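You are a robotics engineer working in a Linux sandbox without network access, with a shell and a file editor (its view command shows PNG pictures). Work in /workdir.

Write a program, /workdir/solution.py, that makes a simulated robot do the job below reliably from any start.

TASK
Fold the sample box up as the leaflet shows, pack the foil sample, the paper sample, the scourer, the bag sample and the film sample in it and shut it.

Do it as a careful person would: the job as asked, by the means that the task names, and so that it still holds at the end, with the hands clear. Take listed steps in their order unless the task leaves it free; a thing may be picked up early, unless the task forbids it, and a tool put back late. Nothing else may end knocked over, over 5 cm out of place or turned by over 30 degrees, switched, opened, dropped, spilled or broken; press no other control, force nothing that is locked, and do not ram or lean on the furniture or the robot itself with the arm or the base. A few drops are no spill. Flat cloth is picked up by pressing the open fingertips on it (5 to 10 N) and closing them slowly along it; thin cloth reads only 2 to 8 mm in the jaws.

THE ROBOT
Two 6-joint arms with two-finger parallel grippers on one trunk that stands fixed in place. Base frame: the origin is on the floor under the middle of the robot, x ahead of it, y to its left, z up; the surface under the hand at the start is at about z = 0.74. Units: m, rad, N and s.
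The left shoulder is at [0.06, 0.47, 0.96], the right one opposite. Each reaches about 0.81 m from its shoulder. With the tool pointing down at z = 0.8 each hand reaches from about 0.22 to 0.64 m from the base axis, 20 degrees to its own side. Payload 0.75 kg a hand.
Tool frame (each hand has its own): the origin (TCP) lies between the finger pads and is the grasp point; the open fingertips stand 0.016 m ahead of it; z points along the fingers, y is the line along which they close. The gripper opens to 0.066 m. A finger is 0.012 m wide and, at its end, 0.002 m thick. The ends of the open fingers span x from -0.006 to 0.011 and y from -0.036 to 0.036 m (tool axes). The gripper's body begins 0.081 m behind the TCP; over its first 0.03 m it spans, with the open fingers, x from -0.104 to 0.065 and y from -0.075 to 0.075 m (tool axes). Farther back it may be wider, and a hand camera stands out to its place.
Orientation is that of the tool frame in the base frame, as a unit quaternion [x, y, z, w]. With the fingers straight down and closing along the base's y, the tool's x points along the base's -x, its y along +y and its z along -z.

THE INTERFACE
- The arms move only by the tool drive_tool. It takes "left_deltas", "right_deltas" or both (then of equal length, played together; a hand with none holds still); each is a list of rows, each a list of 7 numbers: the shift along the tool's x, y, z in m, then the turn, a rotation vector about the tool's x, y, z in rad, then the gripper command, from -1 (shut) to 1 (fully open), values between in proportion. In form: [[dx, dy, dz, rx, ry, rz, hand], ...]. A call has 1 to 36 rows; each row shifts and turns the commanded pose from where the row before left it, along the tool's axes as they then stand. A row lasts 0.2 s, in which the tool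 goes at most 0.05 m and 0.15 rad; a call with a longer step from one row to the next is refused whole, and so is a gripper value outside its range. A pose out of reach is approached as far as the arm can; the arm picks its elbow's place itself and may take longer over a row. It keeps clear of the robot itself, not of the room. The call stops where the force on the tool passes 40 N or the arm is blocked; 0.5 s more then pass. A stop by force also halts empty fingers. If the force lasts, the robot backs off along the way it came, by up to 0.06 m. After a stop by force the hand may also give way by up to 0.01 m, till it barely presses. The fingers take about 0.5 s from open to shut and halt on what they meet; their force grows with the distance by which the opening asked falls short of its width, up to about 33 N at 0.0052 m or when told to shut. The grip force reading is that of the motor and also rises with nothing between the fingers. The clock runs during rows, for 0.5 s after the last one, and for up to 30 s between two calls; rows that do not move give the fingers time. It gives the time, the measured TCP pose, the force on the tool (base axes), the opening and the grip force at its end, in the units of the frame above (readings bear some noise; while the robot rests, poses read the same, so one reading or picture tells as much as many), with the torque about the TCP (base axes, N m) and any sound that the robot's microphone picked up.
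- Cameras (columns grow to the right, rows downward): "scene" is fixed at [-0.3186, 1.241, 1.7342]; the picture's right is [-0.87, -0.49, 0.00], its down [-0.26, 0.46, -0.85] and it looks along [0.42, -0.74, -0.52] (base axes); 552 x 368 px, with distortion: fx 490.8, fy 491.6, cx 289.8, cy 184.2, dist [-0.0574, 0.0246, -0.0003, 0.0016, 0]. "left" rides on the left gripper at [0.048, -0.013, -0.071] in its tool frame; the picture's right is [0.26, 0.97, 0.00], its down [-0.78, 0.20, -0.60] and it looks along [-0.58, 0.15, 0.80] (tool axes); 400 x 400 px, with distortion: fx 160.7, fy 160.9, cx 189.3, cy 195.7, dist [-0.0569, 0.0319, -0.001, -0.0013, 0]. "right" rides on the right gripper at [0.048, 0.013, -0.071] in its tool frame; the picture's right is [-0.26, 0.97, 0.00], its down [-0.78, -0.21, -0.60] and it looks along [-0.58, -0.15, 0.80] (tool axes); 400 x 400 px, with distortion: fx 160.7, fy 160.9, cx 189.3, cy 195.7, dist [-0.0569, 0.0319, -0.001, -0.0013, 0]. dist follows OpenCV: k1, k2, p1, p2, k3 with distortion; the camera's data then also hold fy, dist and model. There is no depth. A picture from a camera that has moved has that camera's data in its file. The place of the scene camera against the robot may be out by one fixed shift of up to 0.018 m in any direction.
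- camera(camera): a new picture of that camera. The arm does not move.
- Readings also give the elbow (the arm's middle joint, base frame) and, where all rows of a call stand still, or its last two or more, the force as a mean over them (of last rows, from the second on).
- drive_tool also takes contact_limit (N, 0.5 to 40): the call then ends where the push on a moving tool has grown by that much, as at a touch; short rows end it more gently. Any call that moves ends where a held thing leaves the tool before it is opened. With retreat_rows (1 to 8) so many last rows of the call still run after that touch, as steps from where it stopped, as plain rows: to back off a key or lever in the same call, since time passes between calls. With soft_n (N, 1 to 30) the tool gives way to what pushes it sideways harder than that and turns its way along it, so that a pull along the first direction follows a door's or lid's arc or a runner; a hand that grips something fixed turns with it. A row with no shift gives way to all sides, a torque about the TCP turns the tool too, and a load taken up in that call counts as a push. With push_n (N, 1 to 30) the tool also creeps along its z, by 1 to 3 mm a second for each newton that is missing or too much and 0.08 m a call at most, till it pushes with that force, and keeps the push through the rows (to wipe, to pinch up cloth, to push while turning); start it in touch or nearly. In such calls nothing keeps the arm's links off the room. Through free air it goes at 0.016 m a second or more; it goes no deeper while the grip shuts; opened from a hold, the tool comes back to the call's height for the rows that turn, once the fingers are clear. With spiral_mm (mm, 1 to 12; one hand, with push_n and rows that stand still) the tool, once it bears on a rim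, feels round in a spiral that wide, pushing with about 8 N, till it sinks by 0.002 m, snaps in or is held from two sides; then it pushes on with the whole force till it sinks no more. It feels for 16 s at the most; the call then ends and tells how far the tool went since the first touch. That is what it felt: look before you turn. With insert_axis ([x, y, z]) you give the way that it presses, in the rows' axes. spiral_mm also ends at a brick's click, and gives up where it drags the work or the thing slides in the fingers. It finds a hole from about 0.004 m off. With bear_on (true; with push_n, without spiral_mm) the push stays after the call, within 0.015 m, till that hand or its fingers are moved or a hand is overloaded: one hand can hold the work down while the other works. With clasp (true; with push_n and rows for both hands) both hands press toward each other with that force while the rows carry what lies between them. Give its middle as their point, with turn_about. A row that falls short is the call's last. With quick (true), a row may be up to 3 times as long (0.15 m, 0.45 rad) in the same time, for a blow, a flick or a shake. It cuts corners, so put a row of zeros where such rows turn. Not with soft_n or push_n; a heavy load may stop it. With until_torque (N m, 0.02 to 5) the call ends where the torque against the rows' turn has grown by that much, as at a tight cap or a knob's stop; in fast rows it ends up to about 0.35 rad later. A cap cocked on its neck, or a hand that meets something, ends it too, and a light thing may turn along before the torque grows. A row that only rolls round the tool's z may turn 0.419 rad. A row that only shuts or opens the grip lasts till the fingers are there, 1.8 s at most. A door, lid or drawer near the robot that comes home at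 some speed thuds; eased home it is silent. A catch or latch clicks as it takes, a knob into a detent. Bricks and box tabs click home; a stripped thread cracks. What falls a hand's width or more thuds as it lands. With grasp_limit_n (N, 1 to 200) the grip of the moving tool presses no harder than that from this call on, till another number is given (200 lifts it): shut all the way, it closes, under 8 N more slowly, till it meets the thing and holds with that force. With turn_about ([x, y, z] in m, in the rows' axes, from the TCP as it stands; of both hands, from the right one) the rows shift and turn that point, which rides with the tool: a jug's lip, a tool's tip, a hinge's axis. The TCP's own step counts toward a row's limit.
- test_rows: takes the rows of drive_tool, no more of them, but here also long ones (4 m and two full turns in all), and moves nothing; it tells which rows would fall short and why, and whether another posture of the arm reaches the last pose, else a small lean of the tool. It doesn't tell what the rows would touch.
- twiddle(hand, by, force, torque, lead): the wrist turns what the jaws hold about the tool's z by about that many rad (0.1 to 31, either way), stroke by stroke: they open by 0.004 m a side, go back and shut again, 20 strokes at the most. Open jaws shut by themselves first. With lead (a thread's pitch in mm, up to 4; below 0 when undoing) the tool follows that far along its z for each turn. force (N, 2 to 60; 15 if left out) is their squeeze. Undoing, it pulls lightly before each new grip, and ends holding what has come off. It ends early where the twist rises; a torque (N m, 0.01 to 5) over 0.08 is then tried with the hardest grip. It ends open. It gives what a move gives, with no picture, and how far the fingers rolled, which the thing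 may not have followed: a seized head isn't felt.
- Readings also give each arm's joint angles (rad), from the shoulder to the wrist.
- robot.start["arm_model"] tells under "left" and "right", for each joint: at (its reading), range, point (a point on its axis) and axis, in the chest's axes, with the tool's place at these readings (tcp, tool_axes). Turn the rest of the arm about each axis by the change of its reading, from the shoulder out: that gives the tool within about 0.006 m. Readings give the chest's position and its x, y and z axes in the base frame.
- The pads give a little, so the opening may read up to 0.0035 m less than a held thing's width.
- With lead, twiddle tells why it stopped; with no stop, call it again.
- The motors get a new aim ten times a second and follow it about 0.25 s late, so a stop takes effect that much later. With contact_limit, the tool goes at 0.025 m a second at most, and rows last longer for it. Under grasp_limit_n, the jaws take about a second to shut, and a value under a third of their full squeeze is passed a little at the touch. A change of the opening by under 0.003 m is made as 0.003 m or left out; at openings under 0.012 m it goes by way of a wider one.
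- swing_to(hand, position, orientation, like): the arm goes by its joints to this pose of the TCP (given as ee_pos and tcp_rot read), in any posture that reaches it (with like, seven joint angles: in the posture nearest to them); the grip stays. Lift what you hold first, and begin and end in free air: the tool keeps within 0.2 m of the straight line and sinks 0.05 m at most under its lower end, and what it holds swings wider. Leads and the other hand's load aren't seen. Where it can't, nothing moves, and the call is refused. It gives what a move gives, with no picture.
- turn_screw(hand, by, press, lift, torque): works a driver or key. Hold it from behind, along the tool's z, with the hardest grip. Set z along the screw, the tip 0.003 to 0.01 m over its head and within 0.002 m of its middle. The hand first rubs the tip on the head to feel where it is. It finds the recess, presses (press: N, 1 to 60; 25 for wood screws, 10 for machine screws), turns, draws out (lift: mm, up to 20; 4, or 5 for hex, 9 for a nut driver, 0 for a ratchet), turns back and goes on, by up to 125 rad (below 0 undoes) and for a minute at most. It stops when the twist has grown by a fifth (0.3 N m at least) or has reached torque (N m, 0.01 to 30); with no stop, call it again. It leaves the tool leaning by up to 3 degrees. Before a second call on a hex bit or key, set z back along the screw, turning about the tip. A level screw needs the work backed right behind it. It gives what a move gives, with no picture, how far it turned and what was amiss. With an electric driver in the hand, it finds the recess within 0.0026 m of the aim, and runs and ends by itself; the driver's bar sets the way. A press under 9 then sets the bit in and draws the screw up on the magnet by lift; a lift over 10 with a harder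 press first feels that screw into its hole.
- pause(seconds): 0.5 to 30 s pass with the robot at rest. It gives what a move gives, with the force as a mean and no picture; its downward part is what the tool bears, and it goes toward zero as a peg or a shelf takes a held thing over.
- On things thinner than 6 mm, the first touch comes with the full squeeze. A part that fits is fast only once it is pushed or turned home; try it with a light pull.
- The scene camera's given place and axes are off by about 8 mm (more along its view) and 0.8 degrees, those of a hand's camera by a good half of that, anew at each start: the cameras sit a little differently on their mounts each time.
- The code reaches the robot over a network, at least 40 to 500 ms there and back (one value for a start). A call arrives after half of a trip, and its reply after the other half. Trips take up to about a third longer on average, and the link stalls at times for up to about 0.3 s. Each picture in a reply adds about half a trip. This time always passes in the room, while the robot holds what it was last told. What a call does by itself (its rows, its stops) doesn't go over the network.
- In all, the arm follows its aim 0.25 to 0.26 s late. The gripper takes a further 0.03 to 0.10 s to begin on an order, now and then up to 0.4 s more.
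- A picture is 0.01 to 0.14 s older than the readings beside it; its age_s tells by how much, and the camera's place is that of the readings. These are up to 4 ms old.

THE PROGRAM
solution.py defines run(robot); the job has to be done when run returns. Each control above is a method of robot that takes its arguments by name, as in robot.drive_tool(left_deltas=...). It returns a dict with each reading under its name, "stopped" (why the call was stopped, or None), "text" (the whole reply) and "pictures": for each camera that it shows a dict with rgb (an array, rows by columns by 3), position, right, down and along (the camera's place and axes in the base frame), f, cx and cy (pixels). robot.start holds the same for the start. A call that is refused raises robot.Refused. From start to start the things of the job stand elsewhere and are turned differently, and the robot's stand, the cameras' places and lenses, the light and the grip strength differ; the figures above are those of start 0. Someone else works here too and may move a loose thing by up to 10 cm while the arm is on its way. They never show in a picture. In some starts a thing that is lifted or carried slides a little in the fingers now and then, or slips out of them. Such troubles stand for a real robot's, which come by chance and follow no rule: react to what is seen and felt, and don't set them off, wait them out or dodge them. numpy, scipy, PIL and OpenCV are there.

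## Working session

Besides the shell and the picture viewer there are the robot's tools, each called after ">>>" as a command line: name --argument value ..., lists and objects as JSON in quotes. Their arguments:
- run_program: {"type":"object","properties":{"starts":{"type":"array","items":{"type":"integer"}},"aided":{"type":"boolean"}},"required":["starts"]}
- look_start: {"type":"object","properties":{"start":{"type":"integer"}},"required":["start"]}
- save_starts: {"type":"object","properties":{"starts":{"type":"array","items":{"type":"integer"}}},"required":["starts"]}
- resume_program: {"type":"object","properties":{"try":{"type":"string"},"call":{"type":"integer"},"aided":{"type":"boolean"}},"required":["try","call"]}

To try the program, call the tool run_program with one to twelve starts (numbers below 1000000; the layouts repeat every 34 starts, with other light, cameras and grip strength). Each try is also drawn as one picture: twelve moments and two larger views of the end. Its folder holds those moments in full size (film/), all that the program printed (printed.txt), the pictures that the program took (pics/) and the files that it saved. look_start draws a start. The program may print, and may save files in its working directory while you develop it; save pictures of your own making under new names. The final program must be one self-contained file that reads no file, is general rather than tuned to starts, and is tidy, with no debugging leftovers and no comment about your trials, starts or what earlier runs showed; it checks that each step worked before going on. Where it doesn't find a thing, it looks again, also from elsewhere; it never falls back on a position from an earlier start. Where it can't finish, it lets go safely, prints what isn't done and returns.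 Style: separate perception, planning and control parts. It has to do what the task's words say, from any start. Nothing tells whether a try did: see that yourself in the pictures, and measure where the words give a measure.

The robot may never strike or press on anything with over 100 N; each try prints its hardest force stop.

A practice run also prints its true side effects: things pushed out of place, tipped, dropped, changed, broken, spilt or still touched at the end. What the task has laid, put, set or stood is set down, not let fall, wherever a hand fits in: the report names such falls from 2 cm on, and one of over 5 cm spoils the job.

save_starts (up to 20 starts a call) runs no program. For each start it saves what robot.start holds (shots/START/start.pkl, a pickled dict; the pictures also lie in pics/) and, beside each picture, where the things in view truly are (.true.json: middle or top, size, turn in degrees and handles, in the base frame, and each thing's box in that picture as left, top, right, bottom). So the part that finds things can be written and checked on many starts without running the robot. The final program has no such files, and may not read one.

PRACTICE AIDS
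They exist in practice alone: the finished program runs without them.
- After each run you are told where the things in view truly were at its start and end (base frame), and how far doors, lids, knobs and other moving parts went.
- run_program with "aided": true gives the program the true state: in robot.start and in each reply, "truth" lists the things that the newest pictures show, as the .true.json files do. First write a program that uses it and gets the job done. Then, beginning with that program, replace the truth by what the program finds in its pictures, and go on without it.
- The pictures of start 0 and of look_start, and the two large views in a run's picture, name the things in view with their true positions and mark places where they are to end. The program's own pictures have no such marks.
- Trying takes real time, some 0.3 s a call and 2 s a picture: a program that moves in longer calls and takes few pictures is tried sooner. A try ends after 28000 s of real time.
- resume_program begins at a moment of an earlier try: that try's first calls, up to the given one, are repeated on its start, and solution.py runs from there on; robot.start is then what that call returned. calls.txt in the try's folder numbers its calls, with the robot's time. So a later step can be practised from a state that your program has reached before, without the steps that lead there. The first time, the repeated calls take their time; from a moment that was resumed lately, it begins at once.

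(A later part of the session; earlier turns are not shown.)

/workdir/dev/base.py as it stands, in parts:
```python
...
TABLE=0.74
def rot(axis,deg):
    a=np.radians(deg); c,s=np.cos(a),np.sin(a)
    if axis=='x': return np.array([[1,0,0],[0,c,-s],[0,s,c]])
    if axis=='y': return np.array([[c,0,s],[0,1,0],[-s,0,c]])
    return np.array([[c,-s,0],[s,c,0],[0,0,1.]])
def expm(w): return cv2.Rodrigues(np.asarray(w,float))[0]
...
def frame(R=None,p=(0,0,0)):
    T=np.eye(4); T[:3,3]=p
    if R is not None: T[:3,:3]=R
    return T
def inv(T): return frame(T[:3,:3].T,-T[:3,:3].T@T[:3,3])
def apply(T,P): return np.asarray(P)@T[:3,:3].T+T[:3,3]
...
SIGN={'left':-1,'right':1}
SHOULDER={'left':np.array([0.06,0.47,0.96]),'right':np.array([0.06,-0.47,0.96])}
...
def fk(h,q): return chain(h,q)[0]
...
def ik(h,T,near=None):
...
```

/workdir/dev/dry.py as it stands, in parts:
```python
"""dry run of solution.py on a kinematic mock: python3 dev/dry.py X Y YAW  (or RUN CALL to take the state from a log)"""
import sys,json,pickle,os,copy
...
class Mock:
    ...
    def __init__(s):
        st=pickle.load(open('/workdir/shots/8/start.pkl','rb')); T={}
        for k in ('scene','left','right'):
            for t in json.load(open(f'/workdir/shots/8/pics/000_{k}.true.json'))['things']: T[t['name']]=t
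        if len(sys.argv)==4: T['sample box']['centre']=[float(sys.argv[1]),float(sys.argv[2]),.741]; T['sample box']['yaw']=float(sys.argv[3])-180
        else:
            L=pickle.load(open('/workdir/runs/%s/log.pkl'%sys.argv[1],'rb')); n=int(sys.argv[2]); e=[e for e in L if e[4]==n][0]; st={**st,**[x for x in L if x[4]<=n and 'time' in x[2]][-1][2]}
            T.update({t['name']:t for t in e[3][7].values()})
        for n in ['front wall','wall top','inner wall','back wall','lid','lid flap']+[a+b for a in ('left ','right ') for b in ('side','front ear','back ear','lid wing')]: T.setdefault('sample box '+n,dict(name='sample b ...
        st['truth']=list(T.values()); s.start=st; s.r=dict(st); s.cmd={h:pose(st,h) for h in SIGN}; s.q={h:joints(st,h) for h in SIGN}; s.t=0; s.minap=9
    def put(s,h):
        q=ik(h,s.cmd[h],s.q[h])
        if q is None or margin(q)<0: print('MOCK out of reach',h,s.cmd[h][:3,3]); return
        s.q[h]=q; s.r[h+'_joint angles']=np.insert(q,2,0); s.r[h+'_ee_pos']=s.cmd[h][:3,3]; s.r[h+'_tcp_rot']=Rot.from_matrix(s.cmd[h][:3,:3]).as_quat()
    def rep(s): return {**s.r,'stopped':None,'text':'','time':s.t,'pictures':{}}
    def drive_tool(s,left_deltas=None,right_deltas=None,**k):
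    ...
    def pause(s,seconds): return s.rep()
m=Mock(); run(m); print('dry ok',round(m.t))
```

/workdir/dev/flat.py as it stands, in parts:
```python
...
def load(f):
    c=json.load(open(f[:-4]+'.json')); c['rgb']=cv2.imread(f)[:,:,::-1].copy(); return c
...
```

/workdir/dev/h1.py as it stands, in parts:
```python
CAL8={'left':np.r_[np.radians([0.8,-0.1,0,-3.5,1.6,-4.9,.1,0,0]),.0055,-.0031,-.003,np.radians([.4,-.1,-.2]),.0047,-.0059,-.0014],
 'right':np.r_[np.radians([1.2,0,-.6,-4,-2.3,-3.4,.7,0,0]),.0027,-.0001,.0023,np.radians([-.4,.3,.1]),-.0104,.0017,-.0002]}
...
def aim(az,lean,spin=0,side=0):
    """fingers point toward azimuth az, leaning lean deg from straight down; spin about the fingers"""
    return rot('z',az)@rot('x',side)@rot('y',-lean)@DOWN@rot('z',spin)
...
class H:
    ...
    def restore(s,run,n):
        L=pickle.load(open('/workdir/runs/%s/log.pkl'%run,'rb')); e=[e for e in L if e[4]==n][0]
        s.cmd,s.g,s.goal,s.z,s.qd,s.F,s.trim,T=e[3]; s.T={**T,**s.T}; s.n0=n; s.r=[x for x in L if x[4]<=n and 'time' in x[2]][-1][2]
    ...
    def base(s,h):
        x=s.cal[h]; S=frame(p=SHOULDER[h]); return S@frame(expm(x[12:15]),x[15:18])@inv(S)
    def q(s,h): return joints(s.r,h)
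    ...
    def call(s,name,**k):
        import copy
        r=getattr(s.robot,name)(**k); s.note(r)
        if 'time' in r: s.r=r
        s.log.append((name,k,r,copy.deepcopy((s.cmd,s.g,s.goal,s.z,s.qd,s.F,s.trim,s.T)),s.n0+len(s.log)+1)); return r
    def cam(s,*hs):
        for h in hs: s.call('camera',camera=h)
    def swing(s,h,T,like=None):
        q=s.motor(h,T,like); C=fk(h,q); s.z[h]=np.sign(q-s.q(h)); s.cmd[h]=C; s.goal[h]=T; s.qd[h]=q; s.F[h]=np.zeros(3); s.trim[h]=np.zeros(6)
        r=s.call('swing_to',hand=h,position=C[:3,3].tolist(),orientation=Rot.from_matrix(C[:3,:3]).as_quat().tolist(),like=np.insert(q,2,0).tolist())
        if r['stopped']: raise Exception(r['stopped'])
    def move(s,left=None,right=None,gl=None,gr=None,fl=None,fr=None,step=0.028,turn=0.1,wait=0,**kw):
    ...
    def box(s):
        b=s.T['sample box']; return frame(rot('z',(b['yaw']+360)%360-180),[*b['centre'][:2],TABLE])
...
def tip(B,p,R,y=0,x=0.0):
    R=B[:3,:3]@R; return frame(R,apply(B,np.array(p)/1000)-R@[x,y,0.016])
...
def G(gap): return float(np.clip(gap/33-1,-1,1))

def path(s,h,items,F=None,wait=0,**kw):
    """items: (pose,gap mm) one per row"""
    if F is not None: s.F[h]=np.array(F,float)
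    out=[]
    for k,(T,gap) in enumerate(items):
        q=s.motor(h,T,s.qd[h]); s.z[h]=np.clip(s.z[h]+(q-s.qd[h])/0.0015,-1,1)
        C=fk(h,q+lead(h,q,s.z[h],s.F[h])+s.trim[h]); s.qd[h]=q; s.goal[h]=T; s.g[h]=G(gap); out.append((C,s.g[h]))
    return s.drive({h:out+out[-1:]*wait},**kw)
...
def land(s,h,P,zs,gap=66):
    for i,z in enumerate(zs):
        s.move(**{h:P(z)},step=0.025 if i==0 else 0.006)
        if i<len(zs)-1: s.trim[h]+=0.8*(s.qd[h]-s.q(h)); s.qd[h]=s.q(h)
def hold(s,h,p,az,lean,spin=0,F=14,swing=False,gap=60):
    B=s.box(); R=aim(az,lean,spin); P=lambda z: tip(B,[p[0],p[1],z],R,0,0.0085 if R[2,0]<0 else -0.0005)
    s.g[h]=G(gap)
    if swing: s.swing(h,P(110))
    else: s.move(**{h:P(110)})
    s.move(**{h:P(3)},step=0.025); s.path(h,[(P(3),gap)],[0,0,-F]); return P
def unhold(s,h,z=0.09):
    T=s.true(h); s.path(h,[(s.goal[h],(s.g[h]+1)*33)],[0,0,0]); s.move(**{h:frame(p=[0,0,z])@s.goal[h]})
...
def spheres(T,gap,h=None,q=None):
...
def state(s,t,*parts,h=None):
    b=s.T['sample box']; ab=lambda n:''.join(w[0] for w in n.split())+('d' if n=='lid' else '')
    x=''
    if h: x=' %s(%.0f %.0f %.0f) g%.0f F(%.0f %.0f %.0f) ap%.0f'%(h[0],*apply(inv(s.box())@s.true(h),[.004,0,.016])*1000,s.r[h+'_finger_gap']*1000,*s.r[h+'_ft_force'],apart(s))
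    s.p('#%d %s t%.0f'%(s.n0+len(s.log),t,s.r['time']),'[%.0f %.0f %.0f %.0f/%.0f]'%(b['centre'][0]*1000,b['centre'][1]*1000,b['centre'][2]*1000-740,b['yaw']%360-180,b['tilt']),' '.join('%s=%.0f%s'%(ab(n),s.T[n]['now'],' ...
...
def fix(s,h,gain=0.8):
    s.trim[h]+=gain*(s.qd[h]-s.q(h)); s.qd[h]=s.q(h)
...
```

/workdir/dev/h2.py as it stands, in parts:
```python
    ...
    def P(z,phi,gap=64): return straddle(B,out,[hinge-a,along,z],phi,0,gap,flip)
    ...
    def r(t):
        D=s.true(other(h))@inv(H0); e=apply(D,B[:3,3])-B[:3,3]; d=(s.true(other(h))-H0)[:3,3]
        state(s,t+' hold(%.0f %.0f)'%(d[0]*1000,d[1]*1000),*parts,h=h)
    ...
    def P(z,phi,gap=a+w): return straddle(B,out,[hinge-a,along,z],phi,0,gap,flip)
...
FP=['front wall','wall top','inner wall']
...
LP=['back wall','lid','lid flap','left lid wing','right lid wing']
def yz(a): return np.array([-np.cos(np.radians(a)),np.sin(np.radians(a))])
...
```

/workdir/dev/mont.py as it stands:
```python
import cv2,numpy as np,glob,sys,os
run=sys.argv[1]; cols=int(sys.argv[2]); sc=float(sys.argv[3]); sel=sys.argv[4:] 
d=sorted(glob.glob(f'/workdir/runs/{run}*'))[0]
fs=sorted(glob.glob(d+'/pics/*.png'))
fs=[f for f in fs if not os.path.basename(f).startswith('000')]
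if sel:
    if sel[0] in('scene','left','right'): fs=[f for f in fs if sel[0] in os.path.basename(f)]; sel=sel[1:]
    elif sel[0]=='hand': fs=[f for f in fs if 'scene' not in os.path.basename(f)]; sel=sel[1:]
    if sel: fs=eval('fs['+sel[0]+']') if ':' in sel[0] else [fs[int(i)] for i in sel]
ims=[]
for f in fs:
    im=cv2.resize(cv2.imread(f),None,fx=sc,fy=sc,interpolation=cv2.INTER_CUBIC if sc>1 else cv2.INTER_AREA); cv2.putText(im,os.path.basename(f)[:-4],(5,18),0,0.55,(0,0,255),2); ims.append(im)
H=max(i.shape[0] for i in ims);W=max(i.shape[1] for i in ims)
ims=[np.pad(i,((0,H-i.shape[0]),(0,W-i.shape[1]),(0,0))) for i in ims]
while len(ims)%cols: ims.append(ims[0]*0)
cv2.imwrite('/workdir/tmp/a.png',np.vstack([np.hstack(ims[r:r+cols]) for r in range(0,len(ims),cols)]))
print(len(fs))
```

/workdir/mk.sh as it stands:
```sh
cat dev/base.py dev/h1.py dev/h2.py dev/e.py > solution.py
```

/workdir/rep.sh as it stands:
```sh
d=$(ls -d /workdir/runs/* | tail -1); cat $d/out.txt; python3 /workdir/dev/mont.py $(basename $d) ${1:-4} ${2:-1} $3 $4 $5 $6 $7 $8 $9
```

View /workdir/tmp/a.png

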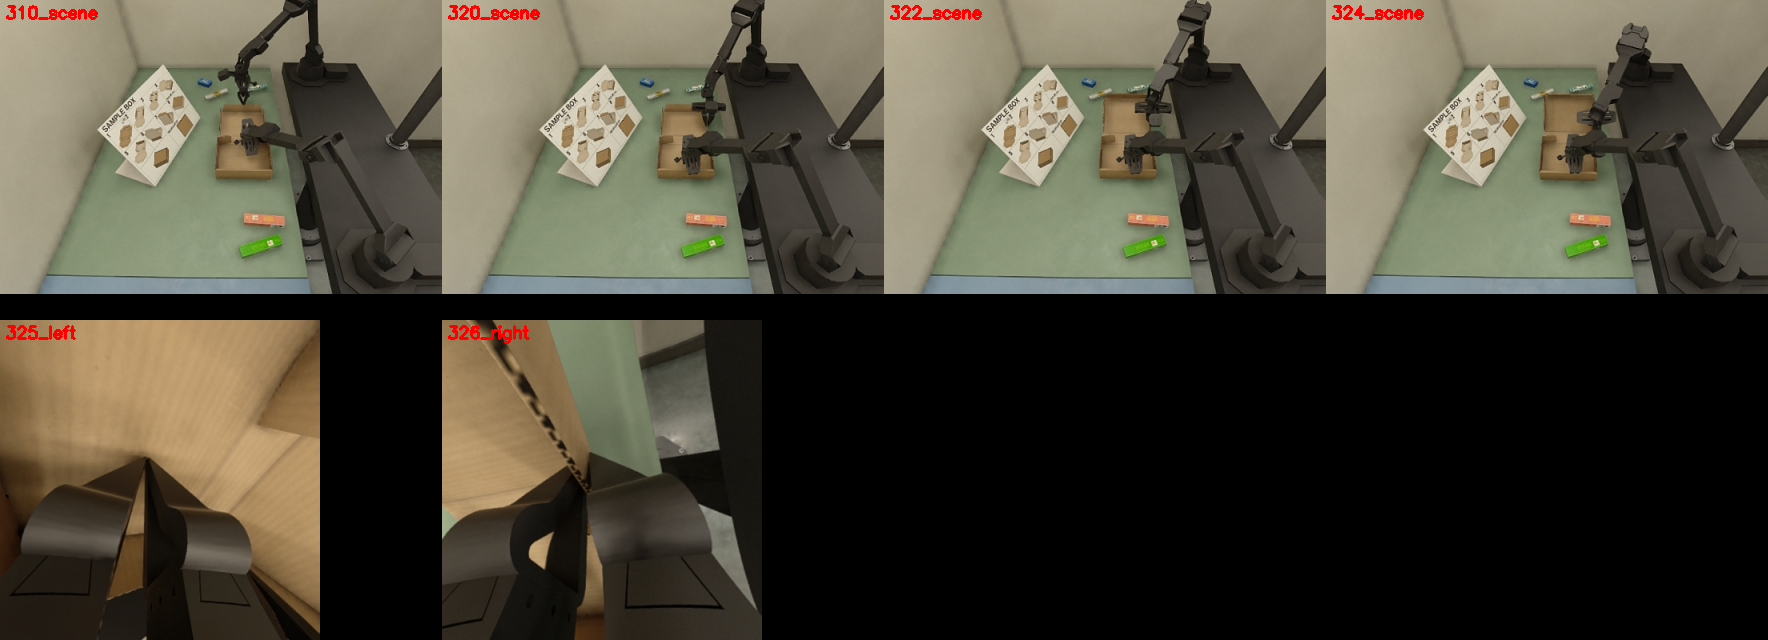

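```bash
cd /workdir; cat > dev/hist.py <<'E'
import pickle,sys
names=sys.argv[2].split(',')
for run in sys.argv[1].split(','):
    import glob
    L=pickle.load(open(glob.glob('/workdir/runs/%s*/log.pkl'%run)[0],'rb'))
    for n in names:
        out=[];last=None
        for e in L:
            for t in e[2].get('truth',[]):
                if t['name']=='sample box '+n and (last is None or abs(t['now']-last)>0.7): out.append('#%d t%.0f %.1f'%(e[4],e[2].get('time',-1),t['now'])); last=t['now']
        print(run,n,' | '.join(out))
E
python3 dev/hist.py 059,060,076,078,079,080,081 "left back ear,right back ear" | cut -c1-400; python3 dev/hist.py 079,080,081 "wall top" | cut -c1-300;  python3 dev/hist.py 060 "left front ear,right front ear,left side,right side" | cut -c1-400; head -30 runs/059_start8/out.txt | cut -c1-200
```

```text
059 left back ear #2 t2 0.0 | #30 t50 -11.4 | #31 t51 -22.7 | #32 t53 -37.9 | #33 t54 -75.5 | #34 t56 -36.5 | #54 t93 -21.6 | #55 t98 119.5 | #56 t101 153.5 | #57 t103 91.2 | #58 t105 80.5
059 right back ear #1 t-1 0.0
060 left back ear #64 t-1 80.5 | #95 t166 76.1
060 right back ear #64 t-1 0.0 | #105 t182 -34.7 | #125 t223 -15.6 | #126 t228 120.6 | #127 t230 157.7 | #128 t233 91.0 | #129 t234 82.6
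076 left back ear #150 t-1 76.1
076 right back ear #150 t-1 82.5
078 left back ear 
078 right back ear #174 t-1 82.5
079 left back ear #187 t-1 76.0
079 right back ear #187 t-1 82.4
080 left back ear #258 t-1 76.0 | #273 t489 78.0
080 right back ear #258 t-1 82.3
081 left back ear #258 t-1 76.0 | #269 t483 76.9 | #271 t485 79.6
081 right back ear #258 t-1 82.3
079 wall top #187 t-1 88.4
080 wall top #261 t469 88.3 | #268 t482 82.4
081 wall top #261 t469 88.3 | #269 t483 81.2 | #271 t485 73.5
060 left front ear #64 t-1 81.3 | #121 t214 80.6 | #125 t223 81.5 | #126 t228 80.0 | #131 t236 81.5 | #132 t238 78.5 | #159 t284 79.3 | #160 t285 80.0 | #165 t294 82.3 | #166 t297 81.4 | #168 t303 84.7 | #169 t305 88.2 | #170 t306 89.3 | #173 t310 90.2
060 right front ear #65 t113 0.0 | #101 t176 -1.6 | #102 t178 -20.1 | #103 t179 -45.8 | #104 t180 -72.7 | #105 t182 -34.7 | #110 t191 -24.1 | #111 t196 118.9 | #112 t199 158.7 | #113 t201 88.7 | #114 t203 82.4 | #168 t303 85.1 | #169 t305 88.3 | #170 t306 89.3 | #173 t310 90.4 | #175 t313 89.6
060 left side #64 t-1 88.4 | #122 t218 89.7 | #125 t223 91.1 | #126 t228 92.0 | #131 t236 90.9 | #132 t238 88.4
060 right side #64 t-1 0.0 | #89 t155 18.0 | #90 t156 33.8 | #91 t158 39.1 | #92 t160 15.2 | #100 t174 44.9 | #101 t176 135.7 | #102 t178 145.2 | #103 t179 152.6 | #104 t180 159.5 | #105 t182 85.9 | #110 t191 84.1 | #111 t196 89.6 | #113 t201 90.9 | #114 t203 86.4 | #125 t223 83.8 | #126 t228 90.2 | #127 t230 89.0 | #128 t233 89.9 | #129 t234 86.8 | #165 t294 85.5 | #168 t303 83.8 | #177 t316 85.8
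#6 drag t9 [352 24 1 0/0] 
#7 drag t10 [350 23 1 -1/0] 
#9 drag t13 [348 24 2 -1/0] 
#21 A-8.2 | g62.4/6 A-8.7 | 15: g61.3/7 A-8.2 20/0 F28 | 30: g59.7/6 A-8.0 36/0 F25 | 39: g49.1/0 A-4.2 18/0 F13 t35 [344 24 1 0/0] ls=18 lfe=0
#28 60 a54 t47 [343 25 1 1/0] ls=59 lfe=0 l(105 51 38) g66 F(23 -14 -7) ap73
#29 140 a133 t49 [343 25 1 1/0] ls=133 lfe=0 l(50 51 37) g66 F(17 -12 -5) ap37
#30 end a142 t50 [343 25 1 1/0] ls=141 lfe=-12 l(45 49 32) g66 F(12 1 14) ap31
#31 end a147 t51 [343 25 1 1/0] ls=146 lfe=-23 l(43 49 29) g66 F(12 3 18) ap28
#32 end a152 t53 [343 25 1 1/0] ls=150 lfe=-38 l(41 49 27) g66 F(-2 16 21) ap26
#33 end a162 t54 [343 25 1 1/0] ls=160 lfe=-76 l(38 50 20) g66 F(8 10 19) ap23
#34 off a83 t56 [343 25 1 1/0] ls=88 lfe=-36 l(90 49 86) g66 F(-1 1 -9) ap62
flip 1 1.12 -2.04
#39 grip t63 [345 23 1 0/0] lfe=-23 ls=85 l(131 122 37) g4 F(2 -2 8) ap63
#40 120 t68 [344 25 1 1/0] lfe=119 ls=90 l(72 62 39) g2 F(13 -13 -9) ap47
#41 160 t71 [343 25 1 1/0] lfe=155 ls=89 l(93 44 39) g2 F(16 -15 -4) ap64
#44 off t76 [343 25 1 1/0] lfe=81 ls=88 l(66 87 88) g30 F(-2 1 -8) ap68
flip 1 1.07 -2.08
#54 grip t93 [345 27 1 3/0] lbe=-22 ls=84 r(127 -126 34) g4 F(1 0 7) ap62
#55 120 t98 [343 26 1 2/0] lbe=120 ls=90 r(72 -66 36) g2 F(25 25 -6) ap51
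#56 160 t101 [343 26 1 1/0] lbe=154 ls=87 r(92 -48 37) g3 F(24 19 -5) ap66
#59 off t106 [343 26 1 1/0] lbe=80 ls=88 r(66 -86 87) g30 F(3 2 -8) ap68
#63 done t111 [343 26 2 1/0] ls=88 lfe=81 lbe=80
```

```bash
cd /workdir; python3 - <<'E'
s=open('dev/dry.py').read()
s=s.replace("    def rep(s): return {","    def chk(s):\n        def tr(h):\n            x=CAL8[h]; S=frame(p=SHOULDER[h]); return S@frame(expm(x[12:15]),x[15:18])@inv(S)@fk(h,s.q[h]+x[:6])\n        (P,r),(Q,t)=[spheres(tr(h),s.r[h+'_finger_gap']*1000,h,s.q[h]) for h in SIGN]; d=(np.linalg.norm(P[:,None]-Q,axis=2)-r[:,None]-t).min()*1000\n        if d<s.minap[0]: s.minap=(round(d),round(s.t))\n    def rep(s): return {")
s=s.replace("s.minap=9","s.minap=(999,0)").replace("s.r[h+'_tcp_rot']=Rot.from_matrix(s.cmd[h][:3,:3]).as_quat()","s.r[h+'_tcp_rot']=Rot.from_matrix(s.cmd[h][:3,:3]).as_quat(); s.chk()")
s=s.replace("print('dry ok',round(m.t))","print('dry ok',round(m.t),'min apart,t',m.minap)")
open('dev/dry.py','w').write(s)
E
cat >> dev/h2.py <<'E'
def ear_push(s,sx,h='right',rad=42,z=38,top=168):
    B=s.box(); part=('left' if sx>0 else 'right')+' back ear'; s.trim[h]*=0; r=lambda t: state(s,t,part,*FP[1:],h=h)
    R=aim(90-sx*48,36,0); s.g[h]=-1
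    def Q(a,z=z):
        a=np.radians(a); return tip(B,[sx*(109-rad*np.sin(a)+5*np.cos(a)),-85.6-rad*np.cos(a)-5*np.sin(a),z],R,0,0.004)
    s.swing(h,Q(58,100)); s.move(**{h:Q(58,55)}); fix(s,h); s.move(**{h:[Q(a) for a in (58,80,100,120,140,155)]},step=0.015); r('155')
    for i in range(2): fix(s,h); s.move(**{h:Q(top)},step=0.01); r('top')
    s.trim[h]*=0; s.move(**{h:[Q(a) for a in (140,110,80,62)]+[Q(62,100)]}); s.cam('scene'); r('off')
def hoist_wing(s,h='right',top=62,S=52,D=28,g0=15,g1=26,spin=180):
    B=s.box(); s.trim[h]*=0; r=lambda t: (s.cam('scene'),state(s,t,*LP[:3],'left back ear','right back ear','wall top',h=h))
    def Q(a,d=D,x=0):
        p=np.array([-89,1.5])+(55+S)*yz(a)+d*yz(90+a)
        R=aim(90,g0+(g1-g0)*a/top-a,spin)
        return frame(B[:3,:3]@R,apply(B,np.r_[-104.4+x,p]/1000))
    s.g[h]=G(36); s.swing(h,Q(0,110)); s.move(**{h:Q(0,72)}); fix(s,h); s.move(**{h:Q(0,D+3)}); fix(s,h); s.path(h,[(Q(0),0)],wait=7,grasp_limit_n=12); r('grip')
    for a0,a1 in ((0,top/2),(top/2,top)):
        s.move(**{h:[Q(a) for a in np.linspace(a0,a1,4)[1:]]},step=0.025); r('up'); fix(s,h,.6)
    s.trim[h]*=0; s.move(**{h:[Q(a) for a in np.linspace(top,top*.35,3)[1:]]}); s.path(h,[(Q(top*.35),36)],wait=2); s.move(**{h:Q(top*.35,110)}); r('off')
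E
cat > dev/e.py <<'E'
def exp(s):
    s.restore('079_start8',257); s.cam('scene'); h='right'; r=lambda t: (s.cam('scene'),state(s,t,*LP,h=h))
    unhold(s,'left'); hold(s,'left',(0,40),-80,28,spin=180,F=20,gap=2,swing=True); state(s,'hold',*FP)
    ear_push(s,1); ear_push(s,-1)
    hoist_wing(s)
E
sh mk.sh; python3 dev/dry.py 079_start8 257; cat tmp/dry/out.txt
```

```text
dry ok 40 min apart,t (39, 21)
#263 hold t7 [417 28 1 -1/0] fw=90 wt=88 iw=91
#266 155 t12 [417 28 1 -1/0] lbe=76 wt=88 iw=91 r(92 -49 44) g0 F(-2 -1 -8) ap49
#267 top t13 [417 28 1 -1/0] lbe=76 wt=88 iw=91 r(97 -46 39) g0 F(-2 -1 -8) ap46
#268 top t14 [417 28 1 -1/0] lbe=76 wt=88 iw=91 r(91 -47 33) g0 F(-2 -1 -8) ap43
#270 off t16 [417 28 1 -1/0] lbe=76 wt=88 iw=91 r(82 -105 130) g0 F(-2 -1 -8) ap142
#273 155 t21 [417 28 1 -1/0] rbe=82 wt=88 iw=91 r(-84 -43 61) g0 F(-2 -1 -8) ap55
#274 top t22 [417 28 1 -1/0] rbe=82 wt=88 iw=91 r(-100 -50 21) g0 F(-2 -1 -8) ap39
#275 top t23 [417 28 1 -1/0] rbe=82 wt=88 iw=91 r(-90 -42 56) g0 F(-2 -1 -8) ap51
#277 off t25 [417 28 1 -1/0] rbe=82 wt=88 iw=91 r(-68 -105 125) g0 F(-2 -1 -8) ap133
#282 grip t32 [417 28 1 -1/0] bw=-0 ld=0 lf=89 lbe=76 rbe=82 wt=88 r(-105 -186 16) g60 F(-2 -1 -8) ap181
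#284 up t33 [417 28 1 -1/0] bw=-0 ld=0 lf=89 lbe=76 rbe=82 wt=88 r(-102 -162 68) g60 F(-2 -1 -8) ap130
#286 up t35 [417 28 1 -1/0] bw=-0 ld=0 lf=89 lbe=76 rbe=82 wt=88 r(-104 -120 97) g60 F(-2 -1 -8) ap76
#290 off t40 [417 28 1 -1/0] bw=-0 ld=0 lf=89 lbe=76 rbe=82 wt=88 r(-102 -138 148) g36 F(-2 -1 -8) ap172
```

```bash
cd /workdir; cat > tmp/q.py <<'E'
exec(open('/workdir/dev/base.py').read()); exec(open('/workdir/dev/h1.py').read())
B=frame(rot('z',-1),[.417,.028,TABLE])
for az,lean in ((138,36),(125,30),(125,20),(140,20),(42,36)):
    for p in ([-70,-110,38],[-97,-45,38],[97,-45,38]):
        T=tip(B,p,aim(az,lean,0),0,.004); q=ik('right',T); print(az,lean,p,None if q is None else np.round(np.degrees(q)),round(np.linalg.norm(T[:3,3]-HAND*T[:3,2]-SHOULDER['right']),3))
E
python3 tmp/q.py
```

```text
138 36 [-70, -110, 38] [  39.   43.   85.   40.   64. -120.] 0.484
138 36 [-97, -45, 38] [  47.   47.   77.   41.   64. -112.] 0.509
138 36 [97, -45, 38] None 0.656
125 30 [-70, -110, 38] [  41.   37.   93.   39.   52. -108.] 0.458
125 30 [-97, -45, 38] [ 49.  42.  84.  38.  52. -98.] 0.486
125 30 [97, -45, 38] None 0.628
125 20 [-70, -110, 38] [ 46.  36.  91.  26.  51. -94.] 0.464
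125 20 [-97, -45, 38] [ 53.  42.  81.  24.  53. -85.] 0.497
125 20 [97, -45, 38] None 0.631
140 20 [-70, -110, 38] [  45.   39.   86.   24.   59. -107.] 0.482
140 20 [-97, -45, 38] [ 53.  45.  75.  23.  61. -98.] 0.515
140 20 [97, -45, 38] None 0.649
42 36 [-70, -110, 38] [ 58.  27. 118. -87.  10. 101.] 0.363
42 36 [-97, -45, 38] [ 66.  33. 106. -62.  16.  82.] 0.409
42 36 [97, -45, 38] [46. 48. 74. -8. 22. 11.] 0.516
```

>>> resume_program --try "runs/079_start8" --call 257 --aided true

```text
start 8: the program ran to its end; ended at 519 s after 33 calls; force stops 0; side effects: trial box is still touched; trial box inner is still touched; picture: runs/082_start8/film.png
truly, at the start (base frame, m): sample box middle [0.435, 0.021, 0.741], turned -179.0 degrees; foil sample middle [0.352, 0.297, 0.751], turned -5.0 degrees; sample box inside top [0.435, 0.019, 0.743], turned -179.0 degrees; paper sample middle [0.37, 0.386, 0.751], turned -163.0 degrees; scourer middle [0.618, -0.522, 0.751], turned 153.0 degrees; bag sample middle [0.338, -0.469, 0.753], turned 20.0 degrees; film sample middle [0.549, -0.414, 0.753], turned 32.0 degrees; sample box lid flap middle [0.439, -0.315, 0.741], turned to 0.0 degrees (shut 90.0, open 0.0); sample box lid middle [0.437, -0.208, 0.741], turned to 0.0 degrees (shut 90.0, open 0.0); sample box left lid wing middle [0.563, -0.21, 0.741], turned to 0.0 degrees (shut 90.0, open 0.0); sample box right lid wing middle [0.311, -0.213, 0.741], turned to 0.0 degrees (shut 90.0, open 0.0); sample box right side middle [0.298, 0.019, 0.741], turned to 0.0 degrees (shut 90.0, open 0.0); sample box right front ear middle [0.297, 0.134, 0.741], turned to -0.0 degrees (shut 90.0, open 0.0); sample box back wall middle [0.436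, -0.096, 0.741], turned to -0.0 degrees (shut 90.0, open 0.0); sample box front wall middle [0.433, 0.137, 0.741], turned to -0.0 degrees (shut 90.0, open 0.0); sample box right back ear middle [0.3, -0.096, 0.741], turned to 0.0 degrees (shut 90.0, open 0.0)
truly, at the end (base frame, m): sample box middle [0.42, 0.044, 0.741], turned -177.0 degrees; foil sample middle [0.352, 0.297, 0.751], turned -5.0 degrees; paper sample middle [0.37, 0.386, 0.751], turned -163.0 degrees; scourer middle [0.618, -0.522, 0.751], turned 153.0 degrees; bag sample middle [0.338, -0.469, 0.753], turned 20.0 degrees; film sample middle [0.549, -0.414, 0.753], turned 32.0 degrees; sample box front wall middle [0.415, 0.133, 0.769], turned to 89.5 degrees (shut 90.0, open 0.0); sample box wall top middle [0.415, 0.13, 0.797], turned to 88.9 degrees (shut 90.0, open 0.0); sample box right lid wing middle [0.327, -0.18, 0.805], turned to 89.9 degrees (shut 90.0, open 0.0); sample box right side middle [0.31, 0.038, 0.769], turned to 89.1 degrees (shut 90.0, open 0.0); sample box left side middle [0.529, 0.05, 0.769], turned to 89.1 degrees (shut 90.0, open 0.0); sample box right back ear middle [0.344, -0.044, 0.769], turned to 94.4 degrees (shut 90.0, open 0.0); sample box left back ear middle [0.504, -0.039, 0.769], turned to 86.6 degrees (shut 90.0, open 0.0); sample box back wall middle [0.426, -0.072, 0.75], turned to 17.9 degrees (shut 90.0, open 0.0); sample box lid middle [0.431, -0.178, 0.783], turned to -1.0 degrees (shut 90.0, open 0.0); sample box lid flap middle [0.435, -0.252, 0.83], turned to 88.5 degrees (shut 90.0, open 0.0)
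truly, parts that move: sample box lid flap turns from 90 (shut) to 0 (open) degrees: 0 at the start, 0 to 88.7 on the way, 88.5 at the end; sample box lid turns from 90 (shut) to 0 (open) degrees: 0 at the start, -2.1 to 5.6 on the way, -1 at the end; sample box left lid wing turns from 90 (shut) to 0 (open) degrees: 0 at the start, 0 to 88.5 on the way, 88.4 at the end; sample box right lid wing turns from 90 (shut) to 0 (open) degrees: 0 at the start, 0 to 92.8 on the way, 89.9 at the end; sample box right side turns from 90 (shut) to 0 (open) degrees: 0 at the start, 0 to 89.1 on the way, 89.1 at the end; sample box right front ear turns from 90 (shut) to 0 (open) degrees: -0 at the start, -0 to -0 on the way, -0 at the end; sample box back wall turns from 90 (shut) to 0 (open) degrees: -0 at the start, -4.2 to 61.4 on the way, 17.9 at the end; sample box front wall turns from 90 (shut) to 0 (open) degrees: -0 at the start, -0 to 89.5 on the way, 89.5 at the end
```

```bash
cd /workdir; sh rep.sh 4 0.8
```

```text
#263 hold t474 [418 27 5 -1/2] fw=90 wt=89 iw=91?
#266 155 t482 [420 38 7 2/4] lbe=135 wt=89 iw=91? r(82 -67 36) g0 F(-15 -15 3) ap33
#267 top t483 [420 38 7 2/3] lbe=153 wt=89 iw=91? r(90 -62 38) g0 F(-16 -14 3) ap30
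#268 top t484 [420 38 7 2/3] lbe=155 wt=89 iw=91? r(91 -62 39) g0 F(-14 -12 4) ap30
#270 off t486 [420 39 6 2/3] lbe=87 wt=89 iw=91? r(66 -125 98) g1 F(-1 1 -9) ap109
#273 155 t493 [420 40 6 2/3] rbe=156 wt=89 iw=91? r(-86 -50 36) g0 F(19 16 -7) ap19
#274 top t494 [420 40 6 2/3] rbe=168 wt=89 iw=91? r(-94 -47 38) g0 F(19 16 -8) ap18
#275 top t495 [420 40 5 2/2] rbe=170 wt=89 iw=91? r(-95 -47 38) g0 F(18 16 -8) ap18
#277 off t498 [420 42 3 3/1] rbe=94 wt=89 iw=91? r(-76 -112 99) g1 F(-2 -2 -8) ap102
#282 grip t508 [420 43 1 3/0] bw=0 ld=-0 lf=88 lbe=87 rbe=94 wt=89 r(-105 -189 13) g2 F(-9 -8 4) ap162
#284 up t510 [419 43 2 3/0] bw=28 ld=2 lf=88 lbe=87 rbe=94 wt=89 r(-104 -171 59) g2 F(-11 -17 -2) ap112
#286 up t513 [420 44 1 3/0] bw=61 ld=3 lf=88 lbe=88 rbe=94 wt=89 r(-105 -123 95) g2 F(-14 -28 -0) ap57
#290 off t518 [420 44 1 3/0] bw=18 ld=-1 lf=88 lbe=87 rbe=94 wt=89 r(-105 -147 126) g36 F(-0 -3 -9) ap134
7
```

View /workdir/tmp/a.png

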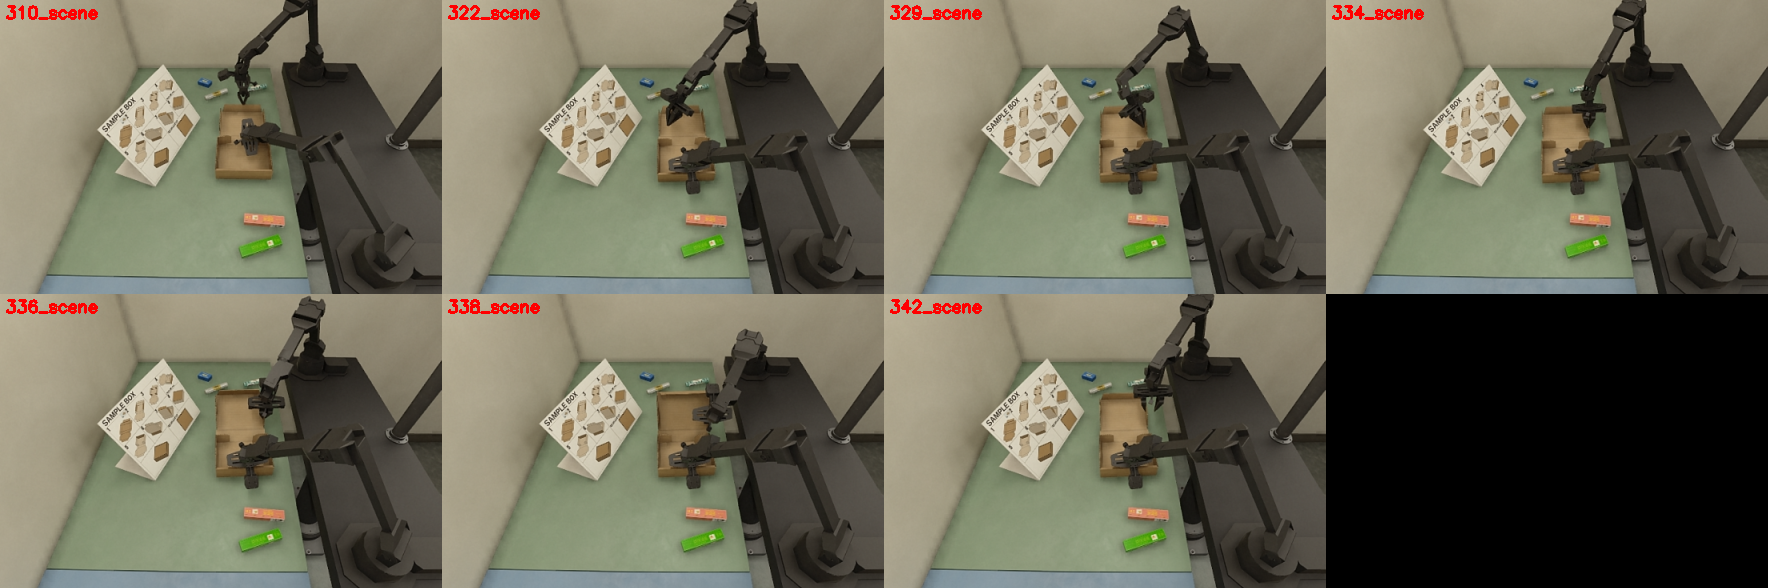

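```bash
cd /workdir; cat >> dev/h2.py <<'E'
def lidpt(B,a,d=120,X=0,off=5):
    """fingertip on the lid's outer face; a: 0 flat, 90 upright, 180 shut"""
    b=min(a,91); p=np.array([-89,1.5])+55*yz(b)+d*yz(a)-off*yz(a+90)
    return tip(B,np.r_[X,p],aim(80,60-15*np.clip((a-90)/60,0,1),0),0,0.004)
def raise_lid(s,h='right'):
    B=s.box(); s.g[h]=-1; s.trim[h]*=0; r=lambda t: (s.cam('scene'),state(s,t,*LP[:3],'left back ear','right back ear','wall top',h=h))
    s.move(right=frame(p=[0,-0.16,0.06])@s.goal[h]); P=lambda a: lidpt(B,a,130)
    s.swing(h,frame(p=[0,-0.09,0.1])@P(10)); s.move(right=[frame(p=[0,-0.07,0.02])@P(10),P(10)]); r('under')
    for a0,a1 in ((10,60),(60,98)):
        s.move(right=[P(a) for a in np.linspace(a0,a1,6)[1:]]); r('%d'%a1)
    s.move(right=[P(a) for a in np.linspace(98,24,6)[1:]]); r('back')
def close(s,h='right'):
    B=s.box(); s.g[h]=-1; s.trim[h]*=0; r=lambda t,k=h: (s.cam('scene'),state(s,t,*LP,h=k))
    P=lambda a: lidpt(B,a); L=lambda y,z: tip(B,[0,y,z],aim(-85,72,0),0,0.004)
    s.g['left']=-1; s.swing('left',L(100,110)); land(s,'left',lambda z:L(78,z),(85,72,63)); s.path('left',[(L(78,62),0)],[0,0,-12]); r('hold','left')
    for a0,a1 in ((24,90),(90,140)):
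        s.move(right=[P(a) for a in np.linspace(a0,a1,7)[1:]]); r('%d'%a1)
    s.path('left',[(L(78,64),0)],[0,0,0]); s.move(left=[L(84,78),L(108,80)]); fix(s,'left'); fix(s,h)
    s.move(right=[P(150),P(159)],left=L(100,80)); r('159')
    s.move(left=L(71,79),step=0.01); r('tuck','left')
    s.move(left=L(76,69),right=P(168),step=0.006); r('168')
    s.move(left=L(110,76)); s.move(right=[P(174),P(179)],step=0.006); r('179')
    for F in (8,16):
        s.path(h,[(P(180),0)],[0,0,-F],wait=2); r('F%d'%F)
    s.path(h,[(P(178),0)],[0,0,0]); s.move(right=frame(p=[0,-0.02,0.06])@P(180)); r('off'); s.call('pause',seconds=5); r('wait')
E
cat > dev/e.py <<'E'
def exp(s):
    s.restore('082_start8',290); s.cam('scene')
    unhold(s,'left'); s.cam('scene'); hold(s,'left',(0,0),-80,24,spin=90,F=20,gap=2,swing=True); state(s,'hold',*FP)
    raise_lid(s); unhold(s,'left',0.12); close(s)
E
sh mk.sh; python3 dev/dry.py 082_start8 290; cut -c1-120 tmp/dry/out.txt | tail -14
```

```text
dry ok 46 min apart,t (46, 39)
#303 60 t15 [420 44 1 3/0] bw=18 ld=-1 lf=88 lbe=87 rbe=94 wt=89 r(5 -183 182) g0 F(-0 -3 -9) ap174
#305 98 t17 [420 44 1 3/0] bw=18 ld=-1 lf=88 lbe=87 rbe=94 wt=89 r(3 -72 193) g0 F(-0 -3 -9) ap94
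#307 back t20 [420 44 1 3/0] bw=18 ld=-1 lf=88 lbe=87 rbe=94 wt=89 r(0 -260 75) g0 F(-0 -3 -9) ap233
#315 hold t28 [420 44 1 3/0] bw=18 ld=-1 lf=88 llw=88 rlw=90 l(-7 82 49) g0 F(1 -4 18) ap341
#317 90 t31 [420 44 1 3/0] bw=18 ld=-1 lf=88 llw=88 rlw=90 r(3 -91 183) g0 F(-0 -3 -9) ap215
#319 140 t33 [420 44 1 3/0] bw=18 ld=-1 lf=88 llw=88 rlw=90 r(3 5 146) g0 F(-0 -3 -9) ap119
#323 159 t36 [420 44 1 3/0] bw=18 ld=-1 lf=88 llw=88 rlw=90 r(0 24 106) g0 F(-0 -3 -9) ap81
#325 tuck t38 [420 44 1 3/0] bw=18 ld=-1 lf=88 llw=88 rlw=90 l(-0 70 68) g0 F(1 -4 18) ap57
#327 168 t39 [420 44 1 3/0] bw=18 ld=-1 lf=88 llw=88 rlw=90 r(1 30 89) g0 F(-0 -3 -9) ap53
#330 179 t42 [420 44 1 3/0] bw=18 ld=-1 lf=88 llw=88 rlw=90 r(1 33 66) g0 F(-0 -3 -9) ap74
#332 F8 t43 [420 44 1 3/0] bw=18 ld=-1 lf=88 llw=88 rlw=90 r(-4 28 52) g0 F(-0 -3 -9) ap82
#334 F16 t44 [420 44 1 3/0] bw=18 ld=-1 lf=88 llw=88 rlw=90 r(-9 22 35) g0 F(-0 -3 -9) ap94
#337 off t46 [420 44 1 3/0] bw=18 ld=-1 lf=88 llw=88 rlw=90 r(0 10 144) g0 F(-0 -3 -9) ap116
#339 wait t46 [420 44 1 3/0] bw=18 ld=-1 lf=88 llw=88 rlw=90 r(0 10 144) g0 F(-0 -3 -9) ap116
```

>>> resume_program --try "runs/082_start8" --call 290 --aided true

```text
start 8: the program ran to its end; ended at 590 s after 49 calls; force stops 0; side effects: trial box lid is still touched; picture: runs/083_start8/film.png
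truly, at the start (base frame, m): sample box middle [0.435, 0.021, 0.741], turned -179.0 degrees; foil sample middle [0.352, 0.297, 0.751], turned -5.0 degrees; sample box inside top [0.435, 0.019, 0.743], turned -179.0 degrees; paper sample middle [0.37, 0.386, 0.751], turned -163.0 degrees; scourer middle [0.618, -0.522, 0.751], turned 153.0 degrees; bag sample middle [0.338, -0.469, 0.753], turned 20.0 degrees; film sample middle [0.549, -0.414, 0.753], turned 32.0 degrees; sample box lid flap middle [0.439, -0.315, 0.741], turned to 0.0 degrees (shut 90.0, open 0.0); sample box lid middle [0.437, -0.208, 0.741], turned to 0.0 degrees (shut 90.0, open 0.0); sample box left lid wing middle [0.563, -0.21, 0.741], turned to 0.0 degrees (shut 90.0, open 0.0); sample box right lid wing middle [0.311, -0.213, 0.741], turned to 0.0 degrees (shut 90.0, open 0.0); sample box right side middle [0.298, 0.019, 0.741], turned to 0.0 degrees (shut 90.0, open 0.0); sample box right front ear middle [0.297, 0.134, 0.741], turned to -0.0 degrees (shut 90.0, open 0.0); sample box back wall middle [0.436, -0.096, 0.741], turned to -0.0 degrees (shut 90.0, open 0.0); sample box front wall middle [0.433, 0.137, 0.741], turned to -0.0 degrees (shut 90.0, open 0.0); sample box right back ear middle [0.3, -0.096, 0.741], turned to 0.0 degrees (shut 90.0, open 0.0)
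truly, at the end (base frame, m): sample box middle [0.421, 0.057, 0.742], turned -177.0 degrees; foil sample middle [0.352, 0.297, 0.751], turned -5.0 degrees; sample box inside top [0.421, 0.055, 0.743], turned -177.0 degrees; paper sample middle [0.37, 0.386, 0.751], turned -163.0 degrees; scourer middle [0.618, -0.522, 0.751], turned 153.0 degrees; bag sample middle [0.338, -0.469, 0.753], turned 20.0 degrees; film sample middle [0.549, -0.414, 0.753], turned 32.0 degrees; sample box lid middle [0.422, 0.033, 0.842], turned to 63.6 degrees (shut 90.0, open 0.0); sample box wall top middle [0.416, 0.143, 0.797], turned to 88.9 degrees (shut 90.0, open 0.0); sample box front wall middle [0.416, 0.146, 0.769], turned to 89.5 degrees (shut 90.0, open 0.0); sample box lid flap middle [0.417, 0.116, 0.868], turned to 89.1 degrees (shut 90.0, open 0.0); sample box right lid wing middle [0.317, 0.041, 0.825], turned to 89.9 degrees (shut 90.0, open 0.0); sample box left lid wing middle [0.526, 0.053, 0.825], turned to 88.4 degrees (shut 90.0, open 0.0); sample box back wall middle [0.426, -0.035, 0.769], turned to 83.7 degrees (shut 90.0, open 0.0); sample box right side middle [0.312, 0.051, 0.769], turned to 89.6 degrees (shut 90.0, open 0.0); sample box right back ear middle [0.346, -0.034, 0.769], turned to 89.3 degrees (shut 90.0, open 0.0)
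truly, parts that move: sample box lid flap turns from 90 (shut) to 0 (open) degrees: 0 at the start, 0 to 122.3 on the way, 89.1 at the end; sample box lid turns from 90 (shut) to 0 (open) degrees: 0 at the start, -2.1 to 92 on the way, 63.6 at the end; sample box left lid wing turns from 90 (shut) to 0 (open) degrees: 0 at the start, 0 to 88.5 on the way, 88.4 at the end; sample box right lid wing turns from 90 (shut) to 0 (open) degrees: 0 at the start, 0 to 92.8 on the way, 89.9 at the end; sample box right side turns from 90 (shut) to 0 (open) degrees: 0 at the start, 0 to 89.6 on the way, 89.6 at the end; sample box right front ear turns from 90 (shut) to 0 (open) degrees: -0 at the start, -0 to -0 on the way, -0 at the end; sample box back wall turns from 90 (shut) to 0 (open) degrees: -0 at the start, -4.2 to 90.5 on the way, 83.7 at the end; sample box front wall turns from 90 (shut) to 0 (open) degrees: -0 at the start, -0 to 89.5 on the way, 89.5 at the end
```

```bash
cd /workdir; sh rep.sh 5 0.7
```

```text
#297 hold t529 [420 46 1 3/0] fw=90 wt=89 iw=91?
#301 under t538 [420 46 1 3/0] bw=21 ld=-1 lf=88 lbe=86? rbe=94 wt=89 r(1 -274 30) g0 F(-11 -3 8) ap254
#303 60 t542 [420 46 1 3/0] bw=56 ld=7 lf=88 lbe=86? rbe=94 wt=89 r(1 -186 158) g0 F(-2 -2 -10) ap156
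#305 98 t544 [420 46 1 3/0] bw=89 ld=9 lf=88 lbe=86? rbe=94 wt=89 r(0 -77 184) g0 F(-13 -10 1) ap69
#307 back t547 [420 46 1 3/0] bw=31 ld=-0 lf=88 lbe=86? rbe=94 wt=89 r(0 -260 73) g0 F(2 2 5) ap230
#315 hold t558 [420 46 1 3/0] bw=31 ld=-0 lf=88 llw=88 rlw=90 l(-0 78 61) g0 F(-4 1 11) ap336
#317 90 t562 [420 46 2 3/0] bw=86 ld=6 lf=88 llw=88 rlw=90 r(1 -95 175) g0 F(-13 -10 2) ap203
#319 140 t565 [420 46 2 3/1] bw=90 ld=48 lf=88 llw=88 rlw=90 r(1 -3 137) g0 F(-12 -15 3) ap107
#323 159 t569 [420 59 1 3/0] bw=90 ld=66 lf=88 llw=88 rlw=90 r(0 11 106) g0 F(-9 -10 5) ap78
#325 tuck t571 [420 59 2 3/0] bw=90 ld=66 lf=122 llw=88 rlw=90 l(1 62 79) g0 F(-11 8 7) ap53
#327 168 t573 [421 55 1 3/0] bw=90 ld=76 lf=122 llw=88 rlw=90 r(1 19 88) g0 F(-14 -16 7) ap51
#330 179 t577 [421 57 1 3/0] bw=90 ld=88 lf=92 llw=88 rlw=90 r(0 22 65) g0 F(-12 -14 5) ap77
#332 F8 t578 [421 57 1 3/0] bw=90 ld=92 lf=89 llw=88 rlw=90 r(-1 22 59) g0 F(2 4 6) ap78
#334 F16 t580 [421 57 1 3/0] bw=90 ld=92 lf=88 llw=88 rlw=90 r(-2 21 56) g0 F(5 5 12) ap78
#337 off t583 [421 57 1 3/0] bw=84 ld=64 lf=89 llw=88 rlw=90 r(-2 0 119) g0 F(14 15 -8) ap107
#339 wait t590 [421 57 2 3/0] bw=84 ld=64 lf=89 llw=88 rlw=90 r(-2 -0 120) g0 F(11 11 -6) ap108
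18
```

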